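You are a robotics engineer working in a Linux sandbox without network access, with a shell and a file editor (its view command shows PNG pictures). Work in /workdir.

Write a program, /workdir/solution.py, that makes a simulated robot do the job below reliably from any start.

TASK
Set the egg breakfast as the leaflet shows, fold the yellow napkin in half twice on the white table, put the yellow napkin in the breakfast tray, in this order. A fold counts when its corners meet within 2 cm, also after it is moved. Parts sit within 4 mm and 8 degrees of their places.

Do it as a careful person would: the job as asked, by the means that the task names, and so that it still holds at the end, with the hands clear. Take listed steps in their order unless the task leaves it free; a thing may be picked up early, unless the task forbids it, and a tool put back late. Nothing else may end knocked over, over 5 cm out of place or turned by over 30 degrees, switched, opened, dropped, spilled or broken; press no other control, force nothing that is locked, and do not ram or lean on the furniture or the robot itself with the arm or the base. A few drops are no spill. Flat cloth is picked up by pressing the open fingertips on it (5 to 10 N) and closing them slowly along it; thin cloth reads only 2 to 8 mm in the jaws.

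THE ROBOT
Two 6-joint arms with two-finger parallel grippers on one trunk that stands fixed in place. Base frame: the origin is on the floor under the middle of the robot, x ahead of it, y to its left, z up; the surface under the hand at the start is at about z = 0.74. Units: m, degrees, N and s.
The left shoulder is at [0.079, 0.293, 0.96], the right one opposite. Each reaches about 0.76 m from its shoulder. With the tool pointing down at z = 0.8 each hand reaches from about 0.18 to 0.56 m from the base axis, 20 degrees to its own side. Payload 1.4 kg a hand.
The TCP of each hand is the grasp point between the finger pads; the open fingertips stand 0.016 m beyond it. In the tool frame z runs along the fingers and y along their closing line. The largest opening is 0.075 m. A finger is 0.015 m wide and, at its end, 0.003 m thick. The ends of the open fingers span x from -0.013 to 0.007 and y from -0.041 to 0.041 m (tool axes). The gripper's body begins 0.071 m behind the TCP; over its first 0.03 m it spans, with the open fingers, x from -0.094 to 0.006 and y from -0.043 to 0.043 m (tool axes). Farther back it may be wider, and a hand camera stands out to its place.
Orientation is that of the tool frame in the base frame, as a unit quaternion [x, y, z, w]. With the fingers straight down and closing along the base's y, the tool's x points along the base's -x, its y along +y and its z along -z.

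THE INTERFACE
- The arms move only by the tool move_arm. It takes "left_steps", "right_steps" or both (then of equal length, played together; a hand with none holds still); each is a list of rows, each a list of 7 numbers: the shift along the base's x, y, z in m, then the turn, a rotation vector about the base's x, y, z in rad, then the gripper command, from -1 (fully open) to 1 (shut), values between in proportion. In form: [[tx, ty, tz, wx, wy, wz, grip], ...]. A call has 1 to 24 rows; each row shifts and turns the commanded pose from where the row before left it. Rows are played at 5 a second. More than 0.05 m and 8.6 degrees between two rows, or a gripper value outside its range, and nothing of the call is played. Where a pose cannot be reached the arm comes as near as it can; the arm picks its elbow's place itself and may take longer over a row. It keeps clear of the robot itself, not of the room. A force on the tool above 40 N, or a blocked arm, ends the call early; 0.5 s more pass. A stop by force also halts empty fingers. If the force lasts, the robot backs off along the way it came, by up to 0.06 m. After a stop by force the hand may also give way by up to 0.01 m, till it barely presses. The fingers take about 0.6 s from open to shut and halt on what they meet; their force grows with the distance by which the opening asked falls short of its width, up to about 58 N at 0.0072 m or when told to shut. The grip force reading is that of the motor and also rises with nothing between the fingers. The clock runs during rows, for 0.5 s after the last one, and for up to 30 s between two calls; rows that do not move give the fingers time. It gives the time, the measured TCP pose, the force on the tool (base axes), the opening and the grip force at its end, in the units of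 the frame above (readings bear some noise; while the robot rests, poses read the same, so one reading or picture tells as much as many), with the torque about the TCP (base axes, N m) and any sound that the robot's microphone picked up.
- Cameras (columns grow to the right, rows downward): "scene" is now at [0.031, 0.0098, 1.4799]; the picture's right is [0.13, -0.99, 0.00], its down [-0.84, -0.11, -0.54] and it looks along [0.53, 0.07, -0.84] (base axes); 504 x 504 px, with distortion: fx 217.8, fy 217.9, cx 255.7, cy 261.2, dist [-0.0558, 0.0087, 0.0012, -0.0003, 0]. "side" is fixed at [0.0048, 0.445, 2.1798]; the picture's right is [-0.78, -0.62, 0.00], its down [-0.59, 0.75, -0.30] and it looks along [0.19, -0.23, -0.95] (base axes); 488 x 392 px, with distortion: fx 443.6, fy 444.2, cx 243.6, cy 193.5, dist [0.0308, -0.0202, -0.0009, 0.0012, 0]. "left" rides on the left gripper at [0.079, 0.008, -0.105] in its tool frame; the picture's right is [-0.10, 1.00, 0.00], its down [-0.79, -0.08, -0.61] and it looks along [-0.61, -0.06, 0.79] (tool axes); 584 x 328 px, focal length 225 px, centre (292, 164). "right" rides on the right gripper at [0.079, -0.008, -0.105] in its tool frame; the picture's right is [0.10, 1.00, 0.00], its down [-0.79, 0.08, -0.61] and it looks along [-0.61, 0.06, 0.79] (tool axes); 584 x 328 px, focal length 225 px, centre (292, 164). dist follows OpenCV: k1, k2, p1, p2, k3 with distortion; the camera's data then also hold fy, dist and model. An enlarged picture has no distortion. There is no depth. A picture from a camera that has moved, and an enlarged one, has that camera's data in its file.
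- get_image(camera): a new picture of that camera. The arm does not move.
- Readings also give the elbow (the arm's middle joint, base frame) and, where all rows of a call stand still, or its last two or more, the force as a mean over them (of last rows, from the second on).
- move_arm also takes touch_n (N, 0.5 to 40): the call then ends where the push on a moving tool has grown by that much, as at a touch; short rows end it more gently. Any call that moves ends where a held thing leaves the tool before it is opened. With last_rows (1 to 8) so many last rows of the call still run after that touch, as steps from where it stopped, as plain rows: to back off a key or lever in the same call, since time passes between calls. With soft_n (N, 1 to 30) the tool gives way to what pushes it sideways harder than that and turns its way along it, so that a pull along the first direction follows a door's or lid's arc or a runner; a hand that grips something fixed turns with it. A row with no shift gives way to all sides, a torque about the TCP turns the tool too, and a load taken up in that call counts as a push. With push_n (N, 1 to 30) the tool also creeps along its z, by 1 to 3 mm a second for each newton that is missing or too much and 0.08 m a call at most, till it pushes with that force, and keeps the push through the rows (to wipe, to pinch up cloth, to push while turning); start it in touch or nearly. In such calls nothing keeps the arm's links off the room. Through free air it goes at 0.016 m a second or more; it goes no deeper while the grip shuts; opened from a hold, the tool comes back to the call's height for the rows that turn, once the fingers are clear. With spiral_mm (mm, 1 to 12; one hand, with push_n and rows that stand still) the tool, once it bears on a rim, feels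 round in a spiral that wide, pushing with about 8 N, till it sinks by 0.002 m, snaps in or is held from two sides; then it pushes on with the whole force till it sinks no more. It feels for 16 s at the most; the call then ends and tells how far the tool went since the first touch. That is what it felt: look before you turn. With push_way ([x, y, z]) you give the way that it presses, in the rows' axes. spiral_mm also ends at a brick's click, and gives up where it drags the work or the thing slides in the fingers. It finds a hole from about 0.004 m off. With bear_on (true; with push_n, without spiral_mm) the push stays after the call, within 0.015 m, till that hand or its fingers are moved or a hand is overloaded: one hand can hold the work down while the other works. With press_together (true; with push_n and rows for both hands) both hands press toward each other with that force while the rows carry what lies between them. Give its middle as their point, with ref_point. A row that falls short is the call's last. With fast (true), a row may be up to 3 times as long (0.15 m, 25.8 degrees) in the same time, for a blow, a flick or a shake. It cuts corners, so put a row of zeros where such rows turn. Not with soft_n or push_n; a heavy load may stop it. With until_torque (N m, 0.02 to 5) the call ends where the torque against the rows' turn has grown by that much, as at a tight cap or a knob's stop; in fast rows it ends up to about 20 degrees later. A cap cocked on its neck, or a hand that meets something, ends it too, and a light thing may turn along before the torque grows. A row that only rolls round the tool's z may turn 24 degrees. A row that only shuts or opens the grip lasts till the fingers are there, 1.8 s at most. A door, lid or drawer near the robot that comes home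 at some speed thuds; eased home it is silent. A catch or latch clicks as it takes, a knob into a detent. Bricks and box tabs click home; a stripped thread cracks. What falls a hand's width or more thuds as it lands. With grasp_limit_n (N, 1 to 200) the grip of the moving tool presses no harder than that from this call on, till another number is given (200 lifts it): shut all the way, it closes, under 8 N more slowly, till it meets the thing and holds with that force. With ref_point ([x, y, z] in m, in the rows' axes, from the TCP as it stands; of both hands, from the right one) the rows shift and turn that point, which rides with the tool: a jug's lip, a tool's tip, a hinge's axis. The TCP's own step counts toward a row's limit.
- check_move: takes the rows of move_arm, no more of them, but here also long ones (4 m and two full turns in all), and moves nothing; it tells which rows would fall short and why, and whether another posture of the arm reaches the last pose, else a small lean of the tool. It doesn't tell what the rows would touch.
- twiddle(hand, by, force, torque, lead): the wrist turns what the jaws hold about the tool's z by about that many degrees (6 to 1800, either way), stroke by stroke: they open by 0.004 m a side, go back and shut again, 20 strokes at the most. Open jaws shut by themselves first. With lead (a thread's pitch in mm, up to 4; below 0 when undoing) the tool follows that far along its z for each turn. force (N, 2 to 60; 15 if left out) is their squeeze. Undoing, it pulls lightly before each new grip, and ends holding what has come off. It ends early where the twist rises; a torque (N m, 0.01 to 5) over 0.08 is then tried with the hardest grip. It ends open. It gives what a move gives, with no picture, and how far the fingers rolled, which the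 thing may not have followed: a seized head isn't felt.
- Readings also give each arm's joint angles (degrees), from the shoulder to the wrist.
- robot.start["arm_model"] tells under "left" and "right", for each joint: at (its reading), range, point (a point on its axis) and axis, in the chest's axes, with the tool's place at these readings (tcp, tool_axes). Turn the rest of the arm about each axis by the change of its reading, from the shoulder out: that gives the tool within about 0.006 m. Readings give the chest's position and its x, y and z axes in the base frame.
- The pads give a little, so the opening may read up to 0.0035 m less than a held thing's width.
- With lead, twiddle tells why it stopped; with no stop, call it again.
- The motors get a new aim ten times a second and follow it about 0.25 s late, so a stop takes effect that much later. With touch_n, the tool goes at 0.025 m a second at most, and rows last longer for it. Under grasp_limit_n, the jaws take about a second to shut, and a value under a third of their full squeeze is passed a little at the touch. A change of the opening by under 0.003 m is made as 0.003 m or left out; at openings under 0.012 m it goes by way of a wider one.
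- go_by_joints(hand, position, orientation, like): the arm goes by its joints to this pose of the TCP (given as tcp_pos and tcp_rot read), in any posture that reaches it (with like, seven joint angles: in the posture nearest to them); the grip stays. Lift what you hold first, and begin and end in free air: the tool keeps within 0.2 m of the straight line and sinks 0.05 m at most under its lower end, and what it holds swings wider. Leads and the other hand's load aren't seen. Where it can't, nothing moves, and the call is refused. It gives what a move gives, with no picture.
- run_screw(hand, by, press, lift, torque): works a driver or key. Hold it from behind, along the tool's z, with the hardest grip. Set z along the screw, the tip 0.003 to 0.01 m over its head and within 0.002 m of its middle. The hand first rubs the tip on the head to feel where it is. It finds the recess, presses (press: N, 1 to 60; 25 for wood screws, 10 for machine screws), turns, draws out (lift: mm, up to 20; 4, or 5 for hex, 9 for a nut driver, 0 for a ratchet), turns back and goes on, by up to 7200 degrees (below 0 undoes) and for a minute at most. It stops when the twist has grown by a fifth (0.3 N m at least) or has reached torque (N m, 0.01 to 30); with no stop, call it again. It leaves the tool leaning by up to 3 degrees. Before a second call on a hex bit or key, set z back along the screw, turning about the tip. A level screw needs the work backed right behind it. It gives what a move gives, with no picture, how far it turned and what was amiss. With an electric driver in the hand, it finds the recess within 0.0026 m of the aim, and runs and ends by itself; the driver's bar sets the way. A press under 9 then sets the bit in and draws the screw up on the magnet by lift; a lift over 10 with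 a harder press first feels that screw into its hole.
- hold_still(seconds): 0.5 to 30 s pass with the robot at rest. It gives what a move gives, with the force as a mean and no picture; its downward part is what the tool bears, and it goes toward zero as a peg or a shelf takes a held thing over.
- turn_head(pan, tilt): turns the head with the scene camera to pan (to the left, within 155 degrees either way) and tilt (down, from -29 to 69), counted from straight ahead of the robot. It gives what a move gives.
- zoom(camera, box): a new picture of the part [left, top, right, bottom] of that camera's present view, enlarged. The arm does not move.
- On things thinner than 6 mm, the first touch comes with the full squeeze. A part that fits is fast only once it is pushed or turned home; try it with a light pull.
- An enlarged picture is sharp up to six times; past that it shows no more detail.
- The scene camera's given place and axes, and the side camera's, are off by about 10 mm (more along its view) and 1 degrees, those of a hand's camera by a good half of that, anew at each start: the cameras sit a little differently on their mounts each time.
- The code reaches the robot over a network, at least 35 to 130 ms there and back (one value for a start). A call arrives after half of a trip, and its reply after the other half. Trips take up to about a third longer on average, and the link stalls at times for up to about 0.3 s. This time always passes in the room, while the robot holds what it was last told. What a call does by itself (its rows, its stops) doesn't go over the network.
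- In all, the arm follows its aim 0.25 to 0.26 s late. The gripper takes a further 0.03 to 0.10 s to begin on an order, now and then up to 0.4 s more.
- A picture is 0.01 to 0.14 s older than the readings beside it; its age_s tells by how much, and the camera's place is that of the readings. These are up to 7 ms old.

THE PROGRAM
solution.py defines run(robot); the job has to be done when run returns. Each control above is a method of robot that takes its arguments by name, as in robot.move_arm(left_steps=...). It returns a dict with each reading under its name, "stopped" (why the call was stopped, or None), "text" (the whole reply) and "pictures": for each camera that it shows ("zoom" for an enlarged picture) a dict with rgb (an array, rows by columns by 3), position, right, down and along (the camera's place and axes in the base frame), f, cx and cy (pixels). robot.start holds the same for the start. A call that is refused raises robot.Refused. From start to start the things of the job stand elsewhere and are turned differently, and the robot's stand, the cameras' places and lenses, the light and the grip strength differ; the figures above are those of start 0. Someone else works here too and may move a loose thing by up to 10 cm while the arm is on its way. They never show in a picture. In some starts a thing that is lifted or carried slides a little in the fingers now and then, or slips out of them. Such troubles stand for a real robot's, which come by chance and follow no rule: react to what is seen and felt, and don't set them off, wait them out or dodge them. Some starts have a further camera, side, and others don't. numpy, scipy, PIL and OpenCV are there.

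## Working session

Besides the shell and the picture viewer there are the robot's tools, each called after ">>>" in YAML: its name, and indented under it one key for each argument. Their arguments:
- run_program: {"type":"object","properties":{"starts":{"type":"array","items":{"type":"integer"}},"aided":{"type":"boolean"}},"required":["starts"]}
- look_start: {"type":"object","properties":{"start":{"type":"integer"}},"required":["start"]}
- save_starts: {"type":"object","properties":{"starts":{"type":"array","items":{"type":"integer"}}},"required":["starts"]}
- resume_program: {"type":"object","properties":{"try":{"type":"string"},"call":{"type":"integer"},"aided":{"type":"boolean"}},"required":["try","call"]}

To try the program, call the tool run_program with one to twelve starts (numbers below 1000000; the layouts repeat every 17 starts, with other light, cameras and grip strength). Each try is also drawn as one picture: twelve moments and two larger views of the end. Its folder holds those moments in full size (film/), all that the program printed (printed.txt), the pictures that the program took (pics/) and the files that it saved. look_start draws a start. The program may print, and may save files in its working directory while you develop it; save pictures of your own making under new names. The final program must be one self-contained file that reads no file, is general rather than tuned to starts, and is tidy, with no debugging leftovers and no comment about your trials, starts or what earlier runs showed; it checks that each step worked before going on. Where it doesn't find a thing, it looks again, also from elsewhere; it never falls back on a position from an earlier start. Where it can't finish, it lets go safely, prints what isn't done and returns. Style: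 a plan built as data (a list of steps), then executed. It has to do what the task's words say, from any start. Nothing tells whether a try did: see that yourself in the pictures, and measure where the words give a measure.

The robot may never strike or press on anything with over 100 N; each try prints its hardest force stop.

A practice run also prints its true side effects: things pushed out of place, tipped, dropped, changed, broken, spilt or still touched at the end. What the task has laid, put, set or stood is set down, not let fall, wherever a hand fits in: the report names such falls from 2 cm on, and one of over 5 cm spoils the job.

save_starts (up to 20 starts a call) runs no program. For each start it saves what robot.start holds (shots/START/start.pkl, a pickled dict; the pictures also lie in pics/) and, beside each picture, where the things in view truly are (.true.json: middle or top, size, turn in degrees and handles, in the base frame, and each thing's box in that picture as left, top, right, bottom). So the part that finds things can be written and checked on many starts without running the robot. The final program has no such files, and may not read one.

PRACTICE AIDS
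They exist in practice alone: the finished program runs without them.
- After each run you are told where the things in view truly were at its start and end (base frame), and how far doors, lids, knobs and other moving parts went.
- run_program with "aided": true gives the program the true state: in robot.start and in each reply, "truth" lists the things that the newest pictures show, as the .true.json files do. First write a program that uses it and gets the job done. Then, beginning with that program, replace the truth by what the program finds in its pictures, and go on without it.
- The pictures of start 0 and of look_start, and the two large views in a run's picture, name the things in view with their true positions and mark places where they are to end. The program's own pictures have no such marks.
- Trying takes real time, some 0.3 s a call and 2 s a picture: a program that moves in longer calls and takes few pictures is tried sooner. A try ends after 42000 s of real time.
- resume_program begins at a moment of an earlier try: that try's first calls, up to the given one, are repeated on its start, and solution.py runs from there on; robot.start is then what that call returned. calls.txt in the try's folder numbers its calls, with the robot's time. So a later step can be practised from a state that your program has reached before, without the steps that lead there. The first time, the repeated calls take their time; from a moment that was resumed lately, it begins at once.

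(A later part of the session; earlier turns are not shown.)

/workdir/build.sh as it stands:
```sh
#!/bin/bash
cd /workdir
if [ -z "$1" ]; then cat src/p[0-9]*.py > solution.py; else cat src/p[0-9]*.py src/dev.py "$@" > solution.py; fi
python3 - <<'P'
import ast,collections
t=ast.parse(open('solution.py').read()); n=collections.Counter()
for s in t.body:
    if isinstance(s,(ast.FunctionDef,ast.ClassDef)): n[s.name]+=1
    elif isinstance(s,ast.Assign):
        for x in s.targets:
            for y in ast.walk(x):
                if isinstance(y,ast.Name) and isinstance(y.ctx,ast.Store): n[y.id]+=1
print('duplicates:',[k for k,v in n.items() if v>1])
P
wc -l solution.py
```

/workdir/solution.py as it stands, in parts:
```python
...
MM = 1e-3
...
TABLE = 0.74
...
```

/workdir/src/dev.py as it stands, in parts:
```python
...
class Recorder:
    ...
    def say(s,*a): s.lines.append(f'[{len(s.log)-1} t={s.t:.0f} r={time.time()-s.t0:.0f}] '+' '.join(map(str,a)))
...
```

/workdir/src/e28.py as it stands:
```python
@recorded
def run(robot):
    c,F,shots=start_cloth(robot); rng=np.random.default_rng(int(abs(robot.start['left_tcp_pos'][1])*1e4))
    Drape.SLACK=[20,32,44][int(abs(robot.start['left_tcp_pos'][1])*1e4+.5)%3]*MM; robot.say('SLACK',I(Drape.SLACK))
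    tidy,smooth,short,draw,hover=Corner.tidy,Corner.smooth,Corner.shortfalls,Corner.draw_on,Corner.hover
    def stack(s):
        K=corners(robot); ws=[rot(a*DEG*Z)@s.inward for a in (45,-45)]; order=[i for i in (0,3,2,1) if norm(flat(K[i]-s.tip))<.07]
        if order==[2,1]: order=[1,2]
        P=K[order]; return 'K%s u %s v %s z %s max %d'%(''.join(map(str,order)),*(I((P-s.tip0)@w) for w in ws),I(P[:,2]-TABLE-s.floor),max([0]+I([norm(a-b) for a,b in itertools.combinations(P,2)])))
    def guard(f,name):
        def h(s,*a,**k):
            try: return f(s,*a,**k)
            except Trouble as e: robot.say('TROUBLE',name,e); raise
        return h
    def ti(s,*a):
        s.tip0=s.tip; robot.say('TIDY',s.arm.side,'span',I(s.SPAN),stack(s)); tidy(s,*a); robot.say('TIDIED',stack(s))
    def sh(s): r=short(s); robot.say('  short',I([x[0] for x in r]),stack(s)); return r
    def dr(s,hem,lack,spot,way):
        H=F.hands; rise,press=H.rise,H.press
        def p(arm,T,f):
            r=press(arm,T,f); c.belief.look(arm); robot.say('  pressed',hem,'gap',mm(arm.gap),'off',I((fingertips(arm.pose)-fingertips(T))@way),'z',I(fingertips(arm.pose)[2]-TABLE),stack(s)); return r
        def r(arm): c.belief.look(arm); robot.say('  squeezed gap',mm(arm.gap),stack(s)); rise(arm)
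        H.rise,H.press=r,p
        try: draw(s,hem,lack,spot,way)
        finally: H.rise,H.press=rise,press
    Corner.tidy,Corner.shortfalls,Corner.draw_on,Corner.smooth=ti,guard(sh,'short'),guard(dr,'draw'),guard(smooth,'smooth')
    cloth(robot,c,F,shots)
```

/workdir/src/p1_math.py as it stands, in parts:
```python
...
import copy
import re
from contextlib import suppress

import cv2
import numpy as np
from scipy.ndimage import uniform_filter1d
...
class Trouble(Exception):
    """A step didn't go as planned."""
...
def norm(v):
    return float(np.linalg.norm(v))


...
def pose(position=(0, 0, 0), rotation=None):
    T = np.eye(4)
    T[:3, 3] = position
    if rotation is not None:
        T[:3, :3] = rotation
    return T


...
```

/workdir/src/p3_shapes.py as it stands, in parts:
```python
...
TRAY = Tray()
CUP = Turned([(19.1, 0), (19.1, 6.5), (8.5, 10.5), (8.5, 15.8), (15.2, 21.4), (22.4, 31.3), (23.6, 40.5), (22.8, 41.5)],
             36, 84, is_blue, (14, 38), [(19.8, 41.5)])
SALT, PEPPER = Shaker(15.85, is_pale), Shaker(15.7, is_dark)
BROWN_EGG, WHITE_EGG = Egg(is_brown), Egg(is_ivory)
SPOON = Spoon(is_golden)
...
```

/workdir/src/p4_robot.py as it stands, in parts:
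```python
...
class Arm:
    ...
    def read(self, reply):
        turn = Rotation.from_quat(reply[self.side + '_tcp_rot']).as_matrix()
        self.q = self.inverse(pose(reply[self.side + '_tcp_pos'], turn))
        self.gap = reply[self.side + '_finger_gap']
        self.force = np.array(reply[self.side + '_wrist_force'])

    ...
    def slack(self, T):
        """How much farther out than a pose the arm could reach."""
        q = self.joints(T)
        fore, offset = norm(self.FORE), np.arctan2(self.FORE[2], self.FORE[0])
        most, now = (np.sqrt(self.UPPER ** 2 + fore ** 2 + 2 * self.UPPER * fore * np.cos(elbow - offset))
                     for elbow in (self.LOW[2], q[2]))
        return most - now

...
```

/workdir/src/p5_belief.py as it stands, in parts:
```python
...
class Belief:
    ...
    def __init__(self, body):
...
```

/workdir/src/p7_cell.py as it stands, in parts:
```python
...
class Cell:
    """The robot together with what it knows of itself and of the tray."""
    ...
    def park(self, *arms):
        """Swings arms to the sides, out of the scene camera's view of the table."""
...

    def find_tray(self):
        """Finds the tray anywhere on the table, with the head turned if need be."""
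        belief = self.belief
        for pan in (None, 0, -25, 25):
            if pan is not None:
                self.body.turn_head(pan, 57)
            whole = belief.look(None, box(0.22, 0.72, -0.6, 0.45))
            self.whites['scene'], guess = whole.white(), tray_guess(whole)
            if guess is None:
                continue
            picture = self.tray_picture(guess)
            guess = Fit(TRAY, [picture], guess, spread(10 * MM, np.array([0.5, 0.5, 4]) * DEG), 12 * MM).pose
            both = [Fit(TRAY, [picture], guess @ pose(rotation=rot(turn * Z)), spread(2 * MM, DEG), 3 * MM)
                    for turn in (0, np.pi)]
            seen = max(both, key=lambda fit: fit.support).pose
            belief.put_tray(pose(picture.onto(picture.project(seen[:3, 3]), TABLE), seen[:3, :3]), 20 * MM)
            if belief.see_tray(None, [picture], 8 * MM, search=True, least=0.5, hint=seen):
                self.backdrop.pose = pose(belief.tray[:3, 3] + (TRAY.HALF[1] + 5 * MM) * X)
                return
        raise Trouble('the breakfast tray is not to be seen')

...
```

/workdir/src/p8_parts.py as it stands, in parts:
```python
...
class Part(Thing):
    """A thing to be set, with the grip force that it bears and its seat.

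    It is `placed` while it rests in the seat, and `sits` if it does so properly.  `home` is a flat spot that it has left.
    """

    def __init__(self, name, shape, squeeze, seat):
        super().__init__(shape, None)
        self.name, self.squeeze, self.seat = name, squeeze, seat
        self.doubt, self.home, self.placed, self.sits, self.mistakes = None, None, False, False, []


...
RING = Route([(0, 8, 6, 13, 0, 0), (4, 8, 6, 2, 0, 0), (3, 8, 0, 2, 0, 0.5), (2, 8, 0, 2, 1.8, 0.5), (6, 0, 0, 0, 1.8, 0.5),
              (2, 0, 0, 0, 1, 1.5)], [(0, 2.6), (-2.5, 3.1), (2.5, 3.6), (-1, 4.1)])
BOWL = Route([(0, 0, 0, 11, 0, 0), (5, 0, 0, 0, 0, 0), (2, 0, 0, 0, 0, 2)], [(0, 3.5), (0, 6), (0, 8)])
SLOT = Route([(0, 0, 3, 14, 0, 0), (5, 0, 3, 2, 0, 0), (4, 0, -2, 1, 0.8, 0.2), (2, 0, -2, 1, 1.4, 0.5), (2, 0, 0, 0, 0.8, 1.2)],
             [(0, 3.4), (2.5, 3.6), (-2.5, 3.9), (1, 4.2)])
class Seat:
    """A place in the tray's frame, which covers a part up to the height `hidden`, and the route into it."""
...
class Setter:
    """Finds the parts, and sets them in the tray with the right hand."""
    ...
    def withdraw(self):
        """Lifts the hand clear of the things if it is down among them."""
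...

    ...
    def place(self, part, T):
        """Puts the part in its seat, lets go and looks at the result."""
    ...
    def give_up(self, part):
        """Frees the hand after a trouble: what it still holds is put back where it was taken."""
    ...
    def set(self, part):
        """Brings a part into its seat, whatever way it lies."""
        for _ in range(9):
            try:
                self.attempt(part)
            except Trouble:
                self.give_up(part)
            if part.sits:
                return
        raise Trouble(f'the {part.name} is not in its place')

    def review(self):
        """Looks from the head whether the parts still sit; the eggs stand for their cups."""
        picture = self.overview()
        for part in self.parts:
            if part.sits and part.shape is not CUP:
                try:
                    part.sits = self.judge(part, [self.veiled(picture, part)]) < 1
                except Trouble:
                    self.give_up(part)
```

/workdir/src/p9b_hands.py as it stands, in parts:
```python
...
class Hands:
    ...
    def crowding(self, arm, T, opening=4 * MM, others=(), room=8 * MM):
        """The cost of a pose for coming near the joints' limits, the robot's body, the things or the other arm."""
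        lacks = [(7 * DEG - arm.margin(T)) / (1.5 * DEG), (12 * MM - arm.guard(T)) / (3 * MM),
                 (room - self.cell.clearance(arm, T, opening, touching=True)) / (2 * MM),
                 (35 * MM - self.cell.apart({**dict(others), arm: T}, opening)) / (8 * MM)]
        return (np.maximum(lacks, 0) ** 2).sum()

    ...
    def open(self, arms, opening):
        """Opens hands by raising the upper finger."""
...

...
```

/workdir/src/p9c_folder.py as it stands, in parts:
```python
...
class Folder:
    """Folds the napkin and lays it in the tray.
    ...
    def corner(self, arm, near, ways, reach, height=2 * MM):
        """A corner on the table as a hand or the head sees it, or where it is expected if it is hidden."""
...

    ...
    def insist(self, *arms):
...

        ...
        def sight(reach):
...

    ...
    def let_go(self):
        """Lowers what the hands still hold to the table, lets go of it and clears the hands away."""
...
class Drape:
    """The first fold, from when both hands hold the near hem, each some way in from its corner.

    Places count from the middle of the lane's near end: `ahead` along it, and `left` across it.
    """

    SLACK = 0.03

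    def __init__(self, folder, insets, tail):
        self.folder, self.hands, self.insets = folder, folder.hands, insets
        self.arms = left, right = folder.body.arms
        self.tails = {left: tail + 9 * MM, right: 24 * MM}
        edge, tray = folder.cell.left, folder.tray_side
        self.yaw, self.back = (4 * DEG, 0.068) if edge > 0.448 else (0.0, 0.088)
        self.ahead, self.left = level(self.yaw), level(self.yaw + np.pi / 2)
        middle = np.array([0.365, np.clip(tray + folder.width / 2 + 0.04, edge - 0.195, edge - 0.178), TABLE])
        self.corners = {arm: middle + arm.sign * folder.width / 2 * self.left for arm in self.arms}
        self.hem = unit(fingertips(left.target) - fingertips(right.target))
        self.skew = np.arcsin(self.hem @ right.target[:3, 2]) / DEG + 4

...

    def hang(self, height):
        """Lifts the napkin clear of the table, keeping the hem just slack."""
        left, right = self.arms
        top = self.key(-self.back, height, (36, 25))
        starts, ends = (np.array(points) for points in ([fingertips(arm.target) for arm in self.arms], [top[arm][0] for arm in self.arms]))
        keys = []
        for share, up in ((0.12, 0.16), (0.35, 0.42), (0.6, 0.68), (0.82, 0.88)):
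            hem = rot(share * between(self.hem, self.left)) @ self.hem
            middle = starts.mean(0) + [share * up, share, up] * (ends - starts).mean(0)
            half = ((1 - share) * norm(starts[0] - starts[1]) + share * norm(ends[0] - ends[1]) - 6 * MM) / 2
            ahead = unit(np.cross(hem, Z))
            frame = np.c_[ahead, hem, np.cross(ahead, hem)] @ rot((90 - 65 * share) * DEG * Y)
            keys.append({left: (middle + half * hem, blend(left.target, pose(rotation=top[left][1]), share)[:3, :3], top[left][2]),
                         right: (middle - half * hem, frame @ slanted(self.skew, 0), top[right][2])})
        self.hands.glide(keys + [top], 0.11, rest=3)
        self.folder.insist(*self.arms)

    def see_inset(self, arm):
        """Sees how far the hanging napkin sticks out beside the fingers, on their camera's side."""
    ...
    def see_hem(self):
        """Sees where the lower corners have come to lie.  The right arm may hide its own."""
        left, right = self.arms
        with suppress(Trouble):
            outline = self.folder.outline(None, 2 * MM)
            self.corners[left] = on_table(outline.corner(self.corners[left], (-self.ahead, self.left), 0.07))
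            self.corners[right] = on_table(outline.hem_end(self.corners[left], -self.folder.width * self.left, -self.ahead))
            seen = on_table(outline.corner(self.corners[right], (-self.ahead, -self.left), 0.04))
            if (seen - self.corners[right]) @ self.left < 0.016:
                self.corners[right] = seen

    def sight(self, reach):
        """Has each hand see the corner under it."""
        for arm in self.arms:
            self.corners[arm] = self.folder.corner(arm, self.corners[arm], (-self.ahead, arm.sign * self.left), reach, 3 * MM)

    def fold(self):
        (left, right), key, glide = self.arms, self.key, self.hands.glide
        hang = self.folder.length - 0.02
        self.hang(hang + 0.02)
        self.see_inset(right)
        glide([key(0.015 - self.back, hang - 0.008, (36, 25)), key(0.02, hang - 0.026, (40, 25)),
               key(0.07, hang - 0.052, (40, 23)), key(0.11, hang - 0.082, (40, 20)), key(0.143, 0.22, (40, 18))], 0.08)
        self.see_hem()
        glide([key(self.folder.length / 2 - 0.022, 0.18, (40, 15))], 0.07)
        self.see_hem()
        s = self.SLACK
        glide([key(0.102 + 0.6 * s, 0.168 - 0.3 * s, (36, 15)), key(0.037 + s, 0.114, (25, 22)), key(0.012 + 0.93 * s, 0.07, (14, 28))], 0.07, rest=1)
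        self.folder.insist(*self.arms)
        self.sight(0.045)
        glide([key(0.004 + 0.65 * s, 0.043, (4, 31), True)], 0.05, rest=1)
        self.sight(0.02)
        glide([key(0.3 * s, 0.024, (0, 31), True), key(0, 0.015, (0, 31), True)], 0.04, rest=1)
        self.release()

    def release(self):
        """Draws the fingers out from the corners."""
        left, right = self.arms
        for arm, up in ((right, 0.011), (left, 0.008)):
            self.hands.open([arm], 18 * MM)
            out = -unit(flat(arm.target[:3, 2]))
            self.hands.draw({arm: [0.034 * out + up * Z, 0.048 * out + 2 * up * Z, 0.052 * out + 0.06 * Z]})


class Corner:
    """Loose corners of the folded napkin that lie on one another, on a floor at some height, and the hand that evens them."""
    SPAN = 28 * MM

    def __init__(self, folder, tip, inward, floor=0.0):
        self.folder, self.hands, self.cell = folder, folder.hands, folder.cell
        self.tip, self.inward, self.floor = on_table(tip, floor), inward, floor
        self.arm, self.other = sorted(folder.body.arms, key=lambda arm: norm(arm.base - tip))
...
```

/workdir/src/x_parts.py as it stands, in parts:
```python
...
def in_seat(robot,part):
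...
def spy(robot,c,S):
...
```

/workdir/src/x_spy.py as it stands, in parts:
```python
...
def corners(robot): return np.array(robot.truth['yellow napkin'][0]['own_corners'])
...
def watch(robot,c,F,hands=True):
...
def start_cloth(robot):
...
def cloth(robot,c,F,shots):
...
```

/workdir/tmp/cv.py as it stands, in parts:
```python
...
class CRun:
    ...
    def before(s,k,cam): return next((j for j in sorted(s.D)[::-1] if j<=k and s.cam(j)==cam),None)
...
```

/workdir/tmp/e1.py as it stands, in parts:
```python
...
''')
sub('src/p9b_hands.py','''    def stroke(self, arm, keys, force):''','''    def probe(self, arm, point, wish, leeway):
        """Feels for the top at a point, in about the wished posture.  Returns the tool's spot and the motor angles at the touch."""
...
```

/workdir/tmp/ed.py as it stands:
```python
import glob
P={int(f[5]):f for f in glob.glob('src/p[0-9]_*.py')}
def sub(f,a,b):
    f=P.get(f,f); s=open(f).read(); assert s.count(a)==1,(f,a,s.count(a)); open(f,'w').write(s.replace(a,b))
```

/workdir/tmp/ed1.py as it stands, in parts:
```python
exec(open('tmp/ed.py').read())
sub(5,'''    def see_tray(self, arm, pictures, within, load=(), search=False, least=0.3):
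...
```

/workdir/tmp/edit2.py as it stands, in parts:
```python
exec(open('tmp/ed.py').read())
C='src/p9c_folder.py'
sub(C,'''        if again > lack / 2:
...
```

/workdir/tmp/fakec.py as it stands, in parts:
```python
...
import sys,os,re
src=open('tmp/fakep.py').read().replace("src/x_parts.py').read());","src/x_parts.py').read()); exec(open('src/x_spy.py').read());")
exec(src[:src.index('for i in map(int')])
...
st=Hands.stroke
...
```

```bash
cd /workdir; cat > src/p9d_job.py <<'E'


# ---------------------------------------------------------------- the job

Step = namedtuple('Step', 'name action tries vital', defaults=(1, True))


def breakfast():
    """The parts in the leaflet's order, with the tray's rings counted from the leaflet's left."""
    def seat(ring, height, route, hidden):
        return Seat(pose([TRAY.RINGS[ring][0], TRAY.RING_Y, height * MM]), route, hidden * MM)

    cups = [Part('egg cup', CUP, 30, seat(ring, 6, RING, 7)) for ring in (0, 3)]
    return [*cups,
            Part('salt shaker', SALT, 30, seat(1, 6, RING, 7)),
            Part('pepper shaker', PEPPER, 30, seat(2, 6, RING, 7)),
            Part('brown boiled egg', BROWN_EGG, 14, seat(0, 32.3, BOWL, 19), cups[0]),
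            Part('white boiled egg', WHITE_EGG, 14, seat(3, 32.3, BOWL, 19), cups[1]),
            Part('wooden egg spoon', SPOON, 25, Seat(pose([0, 0.0788, 0.016]), SLOT))]


def plan(cell, setter, folder):
    """The job's steps in their order.  Each checks its result; the job ends at a vital one that fails."""
    return [Step('find the tray', cell.find_tray, tries=2),
            *(Step(f'calibrate the {arm.side} arm', partial(cell.calibrate, arm), tries=2) for arm in cell.body.arms[::-1]),
            Step('get the napkin clear of the tray', folder.free, tries=2, vital=False),
            *(Step(f'set the {part.name}', partial(setter.set, part), vital=False) for part in setter.parts),
            Step('complete the breakfast', partial(setter.complete, 0.9), vital=False),
            Step("find the table's edge", folder.find_edges, tries=2),
            Step('fold the napkin once', folder.fold_once, tries=2),
            Step('fold the napkin again', folder.fold_again, tries=2),
            Step('put the napkin in the tray', folder.put_in_tray, tries=2),
            Step('have the napkin within the tray', folder.check_tray, vital=False),
            Step('have the breakfast still set', partial(setter.complete, 1.4), vital=False)]


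def perform(step, let_go):
    """Carries a step out, and lets go safely after each try that fails.  Returns what has gone wrong, or None."""
    for _ in range(step.tries):
        try:
            step.action()
            return None
        except Exception as error:
            problem = error
        with suppress(Exception):
            let_go()
    return problem


def execute(steps, let_go):
    for k, step in enumerate(steps):
        problem = perform(step, let_go)
        if problem:
            print(f'Failed to {step.name}: {problem}.')
            if step.vital:
                print('Not done: ' + '; '.join(step.name for step in steps[k:]) + '.')
                return


def run(robot):
    cell = Cell(robot)
    setter, folder = Setter(cell, breakfast()), Folder(cell)
    execute(plan(cell, setter, folder), folder.let_go)
E
python3 - <<'E'
exec(open('tmp/ed.py').read())
C='src/p9c_folder.py'
sub(1,"import re\nfrom contextlib import suppress\n","import re\nfrom collections import namedtuple\nfrom contextlib import suppress\nfrom functools import partial\n")
sub(8,'''    """A thing to be set, with the grip force that it bears and its seat.
''','''    """A thing to be set, with the grip force that it bears, its seat and, if it rests on one, another part.
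''')
sub(8,'''    def __init__(self, name, shape, squeeze, seat):
        super().__init__(shape, None)
        self.name, self.squeeze, self.seat = name, squeeze, seat''','''    def __init__(self, name, shape, squeeze, seat, base=None):
        super().__init__(shape, None)
        self.name, self.squeeze, self.seat, self.base = name, squeeze, seat, base''')
sub(8,'''        """Brings a part into its seat, whatever way it lies."""
''','''        """Brings a part into its seat, whatever way it lies."""
        if part.base and not part.base.placed:
            raise Trouble(f'its {part.base.name} is missing')
''')
sub(8,'''    def review(self):
        """Looks from the head whether the parts still sit; the eggs stand for their cups."""''','''    def review(self, limit):
        """Looks from the head whether the parts still sit within a share of their leeway; the eggs stand for their cups."""''')
sub(8,'''part)]) < 1
                except Trouble:
                    self.give_up(part)
''','''part)]) < limit
                except Trouble:
                    self.give_up(part)

    def complete(self, limit):
        """Sets anew what is not in its place."""
        self.review(limit)
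        for part in self.parts:
            if not part.sits and not any(other.base is part and other.placed for other in self.parts):
                with suppress(Trouble):
                    self.set(part)
        self.withdraw()
        self.cell.park(*self.body.arms)
        missing = [part.name for part in self.parts if not part.sits]
        if missing:
            raise Trouble('out of place: ' + ', '.join(missing))
''')
sub(7,'''        belief = self.belief
        for pan in (None, 0, -25, 25):''','''        belief = self.belief
        self.park(*self.body.arms)
        for pan in (None, 0, -25, 25):''')
sub('src/p9b_hands.py','(35 * MM - self.cell.apart','(42 * MM - self.cell.apart')
sub(C,'''    SLACK = 0.03

''','')
sub(C,"left: tail + 9 * MM","left: tail + 5 * MM")
sub(C,'''        middle = np.array([0.365, np.clip(tray + folder.width / 2 + 0.04, edge - 0.195, edge - 0.178), TABLE])
        self.corners = {arm: middle + arm.sign * folder.width / 2 * self.left for arm in self.arms}
''','''        middle = np.array([0.365, np.clip(tray + folder.width / 2 + 0.04, edge - 0.195, edge - 0.178), TABLE])
        self.lane = {arm: middle + arm.sign * folder.width / 2 * self.left for arm in self.arms}
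        self.corners, self.drop = dict(self.lane), folder.length - 0.02
''')
sub(C,'''    def hang(self, height):
        """Lifts the napkin clear of the table, keeping the hem just slack."""
        left, right = self.arms
        top = self.key(-self.back, height, (36, 25))''','''    def top(self):
        return self.key(-self.back, self.drop + 0.02, (36, 25))

    def hang(self):
        """Lifts the napkin clear of the table, keeping the hem just slack."""
        (left, right), top = self.arms, self.top()''')
sub(C,"(-self.ahead, self.left), 0.07))","(-self.ahead, self.left), 0.11))")
s=open(C).read(); a=s.index('    def sight(self, reach):\n        """Has each hand'); b=s.index('    def release(self):')
s=s[:a]+'''    def sight(self, reach):
        """Has each hand see the corner under it.  Tells whether both are there, with no pleat in the hem between them."""
        before, (left, right) = dict(self.corners), self.arms
        for arm in self.arms:
            self.corners[arm] = self.folder.corner(arm, before[arm], (-self.ahead, arm.sign * self.left), reach, 3 * MM)
        return (all(self.corners[arm] is not before[arm] for arm in self.arms)
                and norm(self.corners[left] - self.corners[right]) > self.folder.width - 0.028)

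    def lay_out(self):
        """Lays the free half on the table, and brings the held corners back over the free ones."""
        key, glide, drop = self.key, self.hands.glide, self.drop
        glide([key(0.015 - self.back, drop - 0.008, (36, 25)), key(0.02, drop - 0.026, (40, 25)),
               key(0.07, drop - 0.052, (40, 23)), key(0.11, drop - 0.082, (40, 20)), key(0.143, 0.22, (40, 18))], 0.08)
        self.see_hem()
        glide([key(self.folder.length / 2 - 0.022, 0.18, (40, 15))], 0.07)
        self.see_hem()
        glide([key(0.111, 0.164, (36, 15)), key(0.052, 0.114, (25, 22)), key(0.026, 0.07, (14, 28))], 0.07, rest=1)
        self.folder.insist(*self.arms)

    def take_up(self):
        """Lifts the napkin clear again, with its hem drawn tauter."""
        keys = [self.key(0.06, 0.125, (25, 22)), self.key(0.12, 0.18, (38, 17))]
        self.corners, self.insets = dict(self.lane), {arm: inset - 2.5 * MM for arm, inset in self.insets.items()}
        keys += [self.key(0.1, self.drop - 0.06, (40, 20)), self.key(0.01, self.drop, (40, 25)), self.top()]
        self.hands.glide(keys, 0.12, rest=8)

    def fold(self):
        self.hang()
        self.see_inset(self.arms[1])
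        self.lay_out()
        for _ in range(2):
            if self.sight(0.045):
                break
            self.take_up()
            self.lay_out()
        else:
            self.sight(0.07)
        self.hands.glide([self.key(0.014, 0.043, (4, 31), True)], 0.05, rest=1)
        self.sight(0.02)
        self.hands.glide([self.key(0.0045, 0.024, (0, 31), True), self.key(0, 0.015, (0, 31), True)], 0.04, rest=1)
        self.release()

'''+s[b:]
open(C,'w').write(s)
E
sed -i '1,5d' src/x_parts.py; sed -i '1i def job(egg=14): return breakfast()' src/x_parts.py; head -3 src/x_parts.py
grep -n "SLACK" src/e28.py src/e27.py | head; cat src/off.py; grep -n "def put_tray" -A12 src/p5_belief.py; grep -n "self.tray" src/p5_belief.py | head; sed -n 1,40p src/p5_belief.py
```

```text
def job(egg=14): return breakfast()
def nearest_truth(robot,part):
    return min(robot.truth[part.name],key=lambda t:norm(np.array(t['centre'])-part.middle))
src/e28.py:4:    Drape.SLACK=[20,32,44][int(abs(robot.start['left_tcp_pos'][1])*1e4+.5)%3]*MM; robot.say('SLACK',I(Drape.SLACK))
# offline helpers
import glob, json, pickle, sys, time
exec(''.join(open(f).read() for f in sorted(glob.glob('/workdir/src/p[0-9]*.py'))))
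np.set_printoptions(precision=2,suppress=True,linewidth=220,legacy='1.25')
def loadd(f):
    d=json.load(open(f.replace('.png','.json'))); d['rgb']=cv2.imread(f)[...,::-1].copy(); return d
def load(f): return Picture(loadd(f))
def draw(p,P,col=(255,0,255),k=1,im=None):
    im=cv2.resize(p.rgb,None,fx=k,fy=k,interpolation=cv2.INTER_CUBIC) if im is None else im
    P=P[p.depth(P)>0.01]
    for u in (p.project(P)+.5)*k-.5:
        if 0<=u[0]<im.shape[1]-2 and 0<=u[1]<im.shape[0]-2: x,y=int(u[0]+.5),int(u[1]+.5); im[y:y+2,x:x+2]=col
    return im
def overlay(p,shape,T,col=(255,0,255),k=1,im=None):
    return draw(p,apply(T,np.vstack([e for e,_ in shape.edges(apply(inv(T),p.eye),p.f)])[:,:3]),col,k,im)
def grid(ims,cols,f='tmp/m.png',scale=1):
    h=max(i.shape[0] for i in ims); w=max(i.shape[1] for i in ims); rows=-(-len(ims)//cols)
    M=np.zeros((rows*h,cols*w,3),np.uint8)
    for k,i in enumerate(ims): M[k//cols*h:k//cols*h+i.shape[0],k%cols*w:k%cols*w+i.shape[1]]=i
    cv2.imwrite(f,cv2.resize(M,None,fx=scale,fy=scale,interpolation=cv2.INTER_AREA)[...,::-1])
class Replay:
    """Plays back a run's replies."""
    class Refused(Exception): pass
    class End(BaseException): pass
    def __init__(s,d,strict=False):
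        s.d=d; s.log=pickle.load(open(d+'/log.pkl','rb')); s.k=0; s.strict=strict
        files=sorted(glob.glob(d+'/pics/*.png')); nums=sorted({int(f.split('/')[-1].split('_')[0]) for f in files})
        ks=[k for k,l in enumerate(s.log) if l[2].get('pictures')]
        s.num=dict(zip(ks,nums)) if len(ks)==len(nums) else dict(zip(ks[::-1],nums[::-1])); s.start=s.reply(0)
    def reply(s,k):
        r=dict(s.log[k][2]); r['pictures']={c:dict(v,rgb=cv2.imread(f'{s.d}/pics/{s.num[k]:03d}_{c}.png')[...,::-1].copy()) for c,v in r.get('pictures',{}).items()}
        return r
    def __getattr__(s,name):
        def call(**k):
            s.k+=1
            if s.k>=len(s.log) or s.log[s.k][0]!=name: raise Replay.End(f'replay ends at {s.k}: {name}')
            return s.reply(s.k)
        return call
def mkpic(o):
    c=o['cam']; p=Picture(dict(rgb=o['rgb'],position=c[:3,3],right=c[:3,0],down=c[:3,1],along=c[:3,2],f=o['f'],cx=o['c'][0]+.5,cy=o['c'][1]+.5)); p.blocked=o['blocked']; return p
def dots(p,shape,T,k,col=(0,255,255),im=None):
    im=cv2.resize(p.rgb,None,fx=k,fy=k,interpolation=cv2.INTER_CUBIC) if im is None else im
    P=apply(T,np.vstack([e for e,_ in shape.edges(apply(inv(T),p.eye),p.f)])[:,:3]); u=p.project(P); u=u[p.shows(u)&(p.depth(P)>.01)]
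    for x,y in ((u+.5)*k-.5+.5).astype(int): im[y,x]=col
    return im
def measure(p,T,edges,det,width=1.5):
    """measured offsets along normals, for shape fitting"""
    P=apply(T,edges[:,:3]); u=p.project(P); seen=p.shows(u)&(p.depth(P)>.02)
    E=Edges(p,T,edges,det,int(2.5*width+2))
    if not E.count: return None
    off=np.zeros(E.count)
    for _ in range(4):
        w=E.strength*np.exp(-.5*((E.offsets-off[:,None])/width)**2); tot=w.sum(1); off=w@E.offsets/(tot+1e-12)
    return seen,E.pixels+off[:,None]*E.normal,E.normal,E.share*tot/(tot+1)/(1+(off/width)**2)
def shapefit(views,model,th,sd,widths=(3,2,1.5,1.2,1.2),psd=(.02,.05)):
    """views: list of [pictures, T]; model(th,eye,ref)->list of (edges,detector) with a fixed count for given ref"""
    th=np.array(th,float); th0=th.copy(); sd=np.array(sd,float); n=len(th)
    for width in widths:
        N=np.diag(1/sd**2); g=(th0-th)/sd**2; keep=[]; ss=sw=0
        for v in views:
            pics,T=v[:2]; Js=[];rs=[];ws=[]; piv=T[:3,3]
            for p in pics:
                eye=apply(inv(T),p.eye); base=model(th,eye,th); pert=[model(th+1e-2*e,eye,th) for e in np.eye(n)]
                for k,(ed,det) in enumerate(base):
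                    if len(ed)==0: continue
                    m=measure(p,T,ed,det,width)
                    if m is None: continue
                    seen,u,nn,w=m; f=lambda P:((p.project(P[seen])-u)*nn).sum(1); P=apply(T,ed[:,:3]); r=f(P)
                    J=[(f(apply(nudge(1e-5*e,piv),P))-r)/1e-5 for e in np.eye(6)]+[(f(apply(T,q[k][0][:,:3]))-r)/1e-2 for q in pert]
                    Js.append(np.array(J).T); rs.append(r); ws.append(w)
            if not Js: continue
            J=np.vstack(Js); r=np.concatenate(rs); w=np.concatenate(ws)/.5**2; ss+=(w*r*r).sum(); sw+=w.sum()
            A=J.T@(J*w[:,None]); b=-J.T@(w*r); A[:6,:6]+=np.linalg.inv(v[2] if len(v)>2 else spread(*psd))
            Ai=np.linalg.inv(A[:6,:6]); N+=A[6:,6:]-A[6:,:6]@Ai@A[:6,6:]; g+=b[6:]-A[6:,:6]@Ai@b[:6]; keep.append((v,Ai,A[:6,6:],b[:6]))
        d=np.linalg.solve(N,g); th+=d
        for v,Ai,B,b in keep: v[1]=nudge(Ai@(b-B@d),v[1][:3,3])@v[1]
    print('rms px',round(np.sqrt(ss/sw),3),'\n th',th,'\n sd',np.sqrt(np.diag(np.linalg.inv(N))))
    return th
51:    def put_tray(self, T, shift=8 * MM, turn=3 * DEG):
52-        """Forgets where the tray was, and takes T as the new guess."""
53-        self.x[self.TRAY] = T[0, 3], T[1, 3], heading(T[:, 0])
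54-        self.P[self.TRAY], self.P[:, self.TRAY] = 0, 0
55-        self.P[self.TRAY, self.TRAY] = np.diag([shift, shift, turn]) ** 2
56-
57-    def loosen_tray(self, by):
58-        """Allows for the tray having been nudged."""
59-        self.P[self.TRAY, self.TRAY] += np.diag([by, by, by / 0.2]) ** 2
60-
61-    def mount(self, arm, x):
62-        return arm.mount @ nudge(x[self.MOUNT[arm.side]], np.zeros(3))
63-
45:        return self.tray_at(self.x)
112:        return self.observe(pictures[0].pose, lambda x: inv(self.camera(arm, x)) @ self.tray_at(x), slack, fitted, least)

# ---------------------------------------------------------------- calibration

class Belief:
    """A Kalman filter over the tray's pose and the errors of the cameras' mounts and of the arms."""
    SCENE, TRAY = slice(0, 6), slice(6, 9)
    JOINTS, MOUNT = {'left': slice(9, 24), 'right': slice(30, 45)}, {'left': slice(24, 30), 'right': slice(45, 51)}

    def __init__(self, body):
        self.body = body
        joints, sag = np.radians([0.6, 0.5, 0.6, 2.5, 1.6, 3]), np.radians([0.3, 0.3, 0.3])
        base, mount = np.r_[[12 * MM] * 3, [0.4 * DEG] * 3], np.r_[4 * MM, 4 * MM, 8 * MM, [0.45 * DEG] * 3]
        scene = np.r_[7 * MM, 7 * MM, 15 * MM, [0.8 * DEG] * 3]
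        self.P = np.diag(np.r_[scene, np.zeros(3), np.tile(np.r_[joints, sag, base, mount], 2)] ** 2)
        self.x = np.zeros(len(self.P))
        for arm in body.arms:
            self.x[self.JOINTS[arm.side]][6:9] = np.radians([0.35, 0, 0.45])
            middle = pose([0.4, 0.3 * arm.sign, 0.85], pointing(0))
            self.pin(arm, arm.inverse(middle), lambda T: T[:3, 3] - middle[:3, 3], 2.5 * MM)

    def pin(self, arm, q, miss, noise):
        """Learns that miss, a function of the tool's true pose at the motor angles q, is about zero."""
        def value(x):
            return np.atleast_1d(miss(arm.true(q, x[self.JOINTS[arm.side]])))

        H = np.array([value(self.x + step) - value(self.x) for step in 1e-5 * np.eye(len(self.x))]).T / 1e-5
        self.update(H, H @ self.P @ H.T + noise ** 2 * np.eye(len(H)), -value(self.x), 0)

    def feel(self, arm, spot, normal, offset, q=None):
        """Learns that a spot of the tool rests on the plane with that normal and offset, now or at the motor angles q."""
        base = slice(self.JOINTS[arm.side].start + 9, self.JOINTS[arm.side].start + 12)
        self.P[base, base] += np.outer(normal, normal) * (4 * MM) ** 2
        self.pin(arm, arm.q if q is None else q, lambda T: apply(T, spot) @ normal - offset, 0.5 * MM)

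    def update(self, H, before, change, after):
        """Takes in that the quantities H @ x, with a covariance `before`, have changed and now have another."""
        gain = self.P @ H.T @ np.linalg.inv(before)
        self.x += gain @ change
        self.P -= gain @ (before - after) @ gain.T
        for arm in self.body.arms:
```

```bash
cd /workdir; python3 - <<'E'
exec(open('tmp/ed.py').read())
sub(8,'''                self.attempt(part)
            except Trouble:''','''                self.attempt(part)
            except Exception:''')
s=open('src/e28.py').read()
a=s.index('    tidy,smooth,short'); b=s.index('    cloth(robot,c,F,shots)')
body=s[a:b]
open('src/x_tidy.py','w').write('def watch_tidy(robot,c,F):\n'+body)
open('src/e30.py','w').write('''@recorded
def run(robot):
    c,F,shots=start_cloth(robot); watch_tidy(robot,c,F); cloth(robot,c,F,shots)
''')
open('src/e29.py','w').write('''@recorded
def run(robot):
    c=Cell(robot); S=Setter(c,breakfast()); F=Folder(c); look=c.belief.look; spy(robot,c,S); robot.cap=1e9; st={}
    att=S.attempt
    def attempt(part):
        try: att(part)
        except Trouble: raise
        except Exception: robot.say('BUG',traceback.format_exc()); raise
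    S.attempt=attempt
    def wrap_(step):
        def action():
            if step.name=="find the table's edge" and not st:
                robot.say('END',[in_seat(robot,p)[:2] for p in S.parts]); pickle.dump(robot.data,open('pdata.pkl','wb'))
                c.belief.look=look; robot.data=[]; st['shots']=watch(robot,c,F); watch_tidy(robot,c,F)
            if step.name=='have the breakfast still set': c.belief.look=look; keep=robot.data; robot.data=[]
            robot.say('STEP',step.name)
            try: step.action()
            except Trouble as e: robot.say('FAILED',step.name,e); raise
            except Exception: robot.say('BUG',traceback.format_exc()); raise
            finally:
                if step.name=='have the breakfast still set': robot.data=keep; robot.say('FINAL',[in_seat(robot,p)[:2] for p in S.parts])
            label={'fold the napkin once':'FOLD 1','fold the napkin again':'FOLD 2','put the napkin in the tray':'IN tray'}.get(step.name)
            if label: c.park(*c.body.arms); st['shots'](label)
        return step._replace(action=action)
    execute([wrap_(s) for s in plan(c,S,F)],F.let_go)
''')
E
sed -i "s#exec(open('src/x_spy.py').read());#exec(open('src/x_spy.py').read()); exec(open('src/x_tidy.py').read());#" tmp/fakec.py
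time python3 tmp/fakec.py src/e30.py 8 13 | cut -c1-170 | tail -60
```

```text
[49 t=87 r=9] hem err [32, -40] [47, -40]
[51 t=89 r=9] hem err [32, -40] [47, -40]
[62 t=103 r=14] hem err [32, -40] [47, -40]
[64 t=105 r=14] hem err [32, -40] [47, -40]
[75 t=120 r=17] hem err [32, -40] [47, -40]
[77 t=121 r=17] hem err [32, -40] [47, -40]
[97 t=143 r=18] TIDY left span 28 K2 u [-32] v [-40] z [0] max 0
[101 t=151 r=18]   short [15, 12] K2 u [-32] v [-40] z [0] max 0
[102 t=155 r=18]   short [15, 12] K2 u [-32] v [-40] z [0] max 0
[105 t=157 r=18]   pressed 0 gap 43.0 off 0 z 1 K2 u [-32] v [-40] z [0] max 0
[107 t=159 r=18]   squeezed gap 25.0 K2 u [-32] v [-40] z [0] max 0
[108 t=161 r=18]   short [0, 12] K2 u [-32] v [-40] z [0] max 0
[109 t=165 r=18]   short [0, 12] K2 u [-32] v [-40] z [0] max 0
[112 t=168 r=18]   pressed 1 gap 40.0 off 0 z 1 K2 u [-32] v [-40] z [0] max 0
[114 t=169 r=18]   squeezed gap 25.0 K2 u [-32] v [-40] z [0] max 0
[115 t=171 r=18]   short [0, 0] K2 u [-32] v [-40] z [0] max 0
[115 t=171 r=18] TIDIED K2 u [-32] v [-40] z [0] max 0
[115 t=171 r=18] TIDY left span 28 K3 u [40] v [-47] z [0] max 0
[119 t=179 r=18]   short [15, 12] K3 u [40] v [-47] z [0] max 0
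[120 t=181 r=19]   short [15, 12] K3 u [40] v [-47] z [0] max 0
[123 t=184 r=19]   pressed 0 gap 43.0 off 0 z 1 K3 u [40] v [-47] z [0] max 0
[125 t=186 r=19]   squeezed gap 25.0 K3 u [40] v [-47] z [0] max 0
[126 t=188 r=19]   short [0, 12] K3 u [40] v [-47] z [0] max 0
[127 t=192 r=19]   short [0, 12] K3 u [40] v [-47] z [0] max 0
[130 t=194 r=19]   pressed 1 gap 40.0 off 0 z 1 K3 u [40] v [-47] z [0] max 0
[132 t=196 r=19]   squeezed gap 25.0 K3 u [40] v [-47] z [0] max 0
[133 t=198 r=19]   short [0, 0] K3 u [40] v [-47] z [0] max 0
[133 t=198 r=19] TIDIED K3 u [40] v [-47] z [0] max 0
[146 t=228 r=20] stroke [420, 351] [0, 45] did [0, 45] 
[148 t=230 r=20] jutting 365 over 28 moved [0, 0] true [[540, -321, 0], [540, 28, 0], [365, 28, 0], [365, -321, 0]]
[152 t=239 r=20] grip True hold [-26, 20, -8] 
[154 t=239 r=20] rehearsed [0. 0. 1.] [0. 0. 0.]
[172 t=260 r=21] TIDY left span 28 K3 u [0] v [0] z [0] max 0
[177 t=271 r=21]   short [15, 12] K3 u [0] v [0] z [0] max 0
[178 t=273 r=21]   short [15, 12] K3 u [0] v [0] z [0] max 0
[181 t=275 r=21]   pressed 0 gap 43.0 off 0 z 1 K3 u [0] v [0] z [0] max 0
[183 t=277 r=21]   squeezed gap 25.0 K3 u [0] v [0] z [0] max 0
[184 t=279 r=21]   short [0, 12] K3 u [0] v [0] z [0] max 0
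[185 t=283 r=22]   short [0, 12] K3 u [0] v [0] z [0] max 0
[188 t=285 r=22]   pressed 1 gap 40.0 off 0 z 1 K3 u [0] v [0] z [0] max 0
[190 t=287 r=22]   squeezed gap 25.0 K3 u [0] v [0] z [0] max 0
[191 t=289 r=22]   short [0, 0] K3 u [0] v [0] z [0] max 0
[191 t=289 r=22] TIDIED K3 u [0] v [0] z [0] max 0
[199 t=309 r=22] stroke [414, 145] [39, 221] did [39, 221] 
[207 t=325 r=22] stroke [452, 367] [0, 26] did [0, 26] 
[209 t=326 r=22] jutting 424 over 36 moved [0, 0] true [[528, -188, 0], [588, -23, 0], [424, 36, 0], [364, -129, 0]]
[213 t=335 r=23] grip True hold [-12, 28, -8] 
[229 t=356 r=23] TIDY right span 28 K u [] v [] z [] max 0
[235 t=372 r=24]   short [15, 12] K u [] v [] z [] max 0
[236 t=375 r=24]   short [15, 12] K u [] v [] z [] max 0
[239 t=377 r=24]   pressed 0 gap 43.0 off 0 z 7 K u [] v [] z [] max 0
[241 t=379 r=24]   squeezed gap 25.0 K u [] v [] z [] max 0
[242 t=381 r=24]   short [0, 12] K u [] v [] z [] max 0
[243 t=385 r=24]   short [0, 12] K u [] v [] z [] max 0
[246 t=388 r=24]   pressed 1 gap 40.0 off 0 z 7 K u [] v [] z [] max 0
[248 t=390 r=24]   squeezed gap 25.0 K u [] v [] z [] max 0
[249 t=391 r=24]   short [0, 0] K u [] v [] z [] max 0
[249 t=391 r=24] TIDIED K u [] v [] z [] max 0
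[250 t=391 r=24] bed [[334, -73, -6], [496, -138, -6], [561, 24, -6], [399, 89, -6]]

real	1m11.479s
user	1m11.111s
sys	0m0.420s
```

```bash
cd /workdir; python3 tmp/fakec.py src/e30.py 8 2 10 | grep -E "==|J[0-9]|TROUBLE|ENDED|Error" | cut -c1-170; ./build.sh src/x_parts.py src/x_spy.py src/x_tidy.py src/e29.py; python3 -c "import ast;ast.parse(open('solution.py').read())"; cp -r src tmp/src_bak_ctx26
```

```text
== 8 25 s
== 2 17 s
== 10 16 s
duplicates: ['run']
3103 solution.py
```

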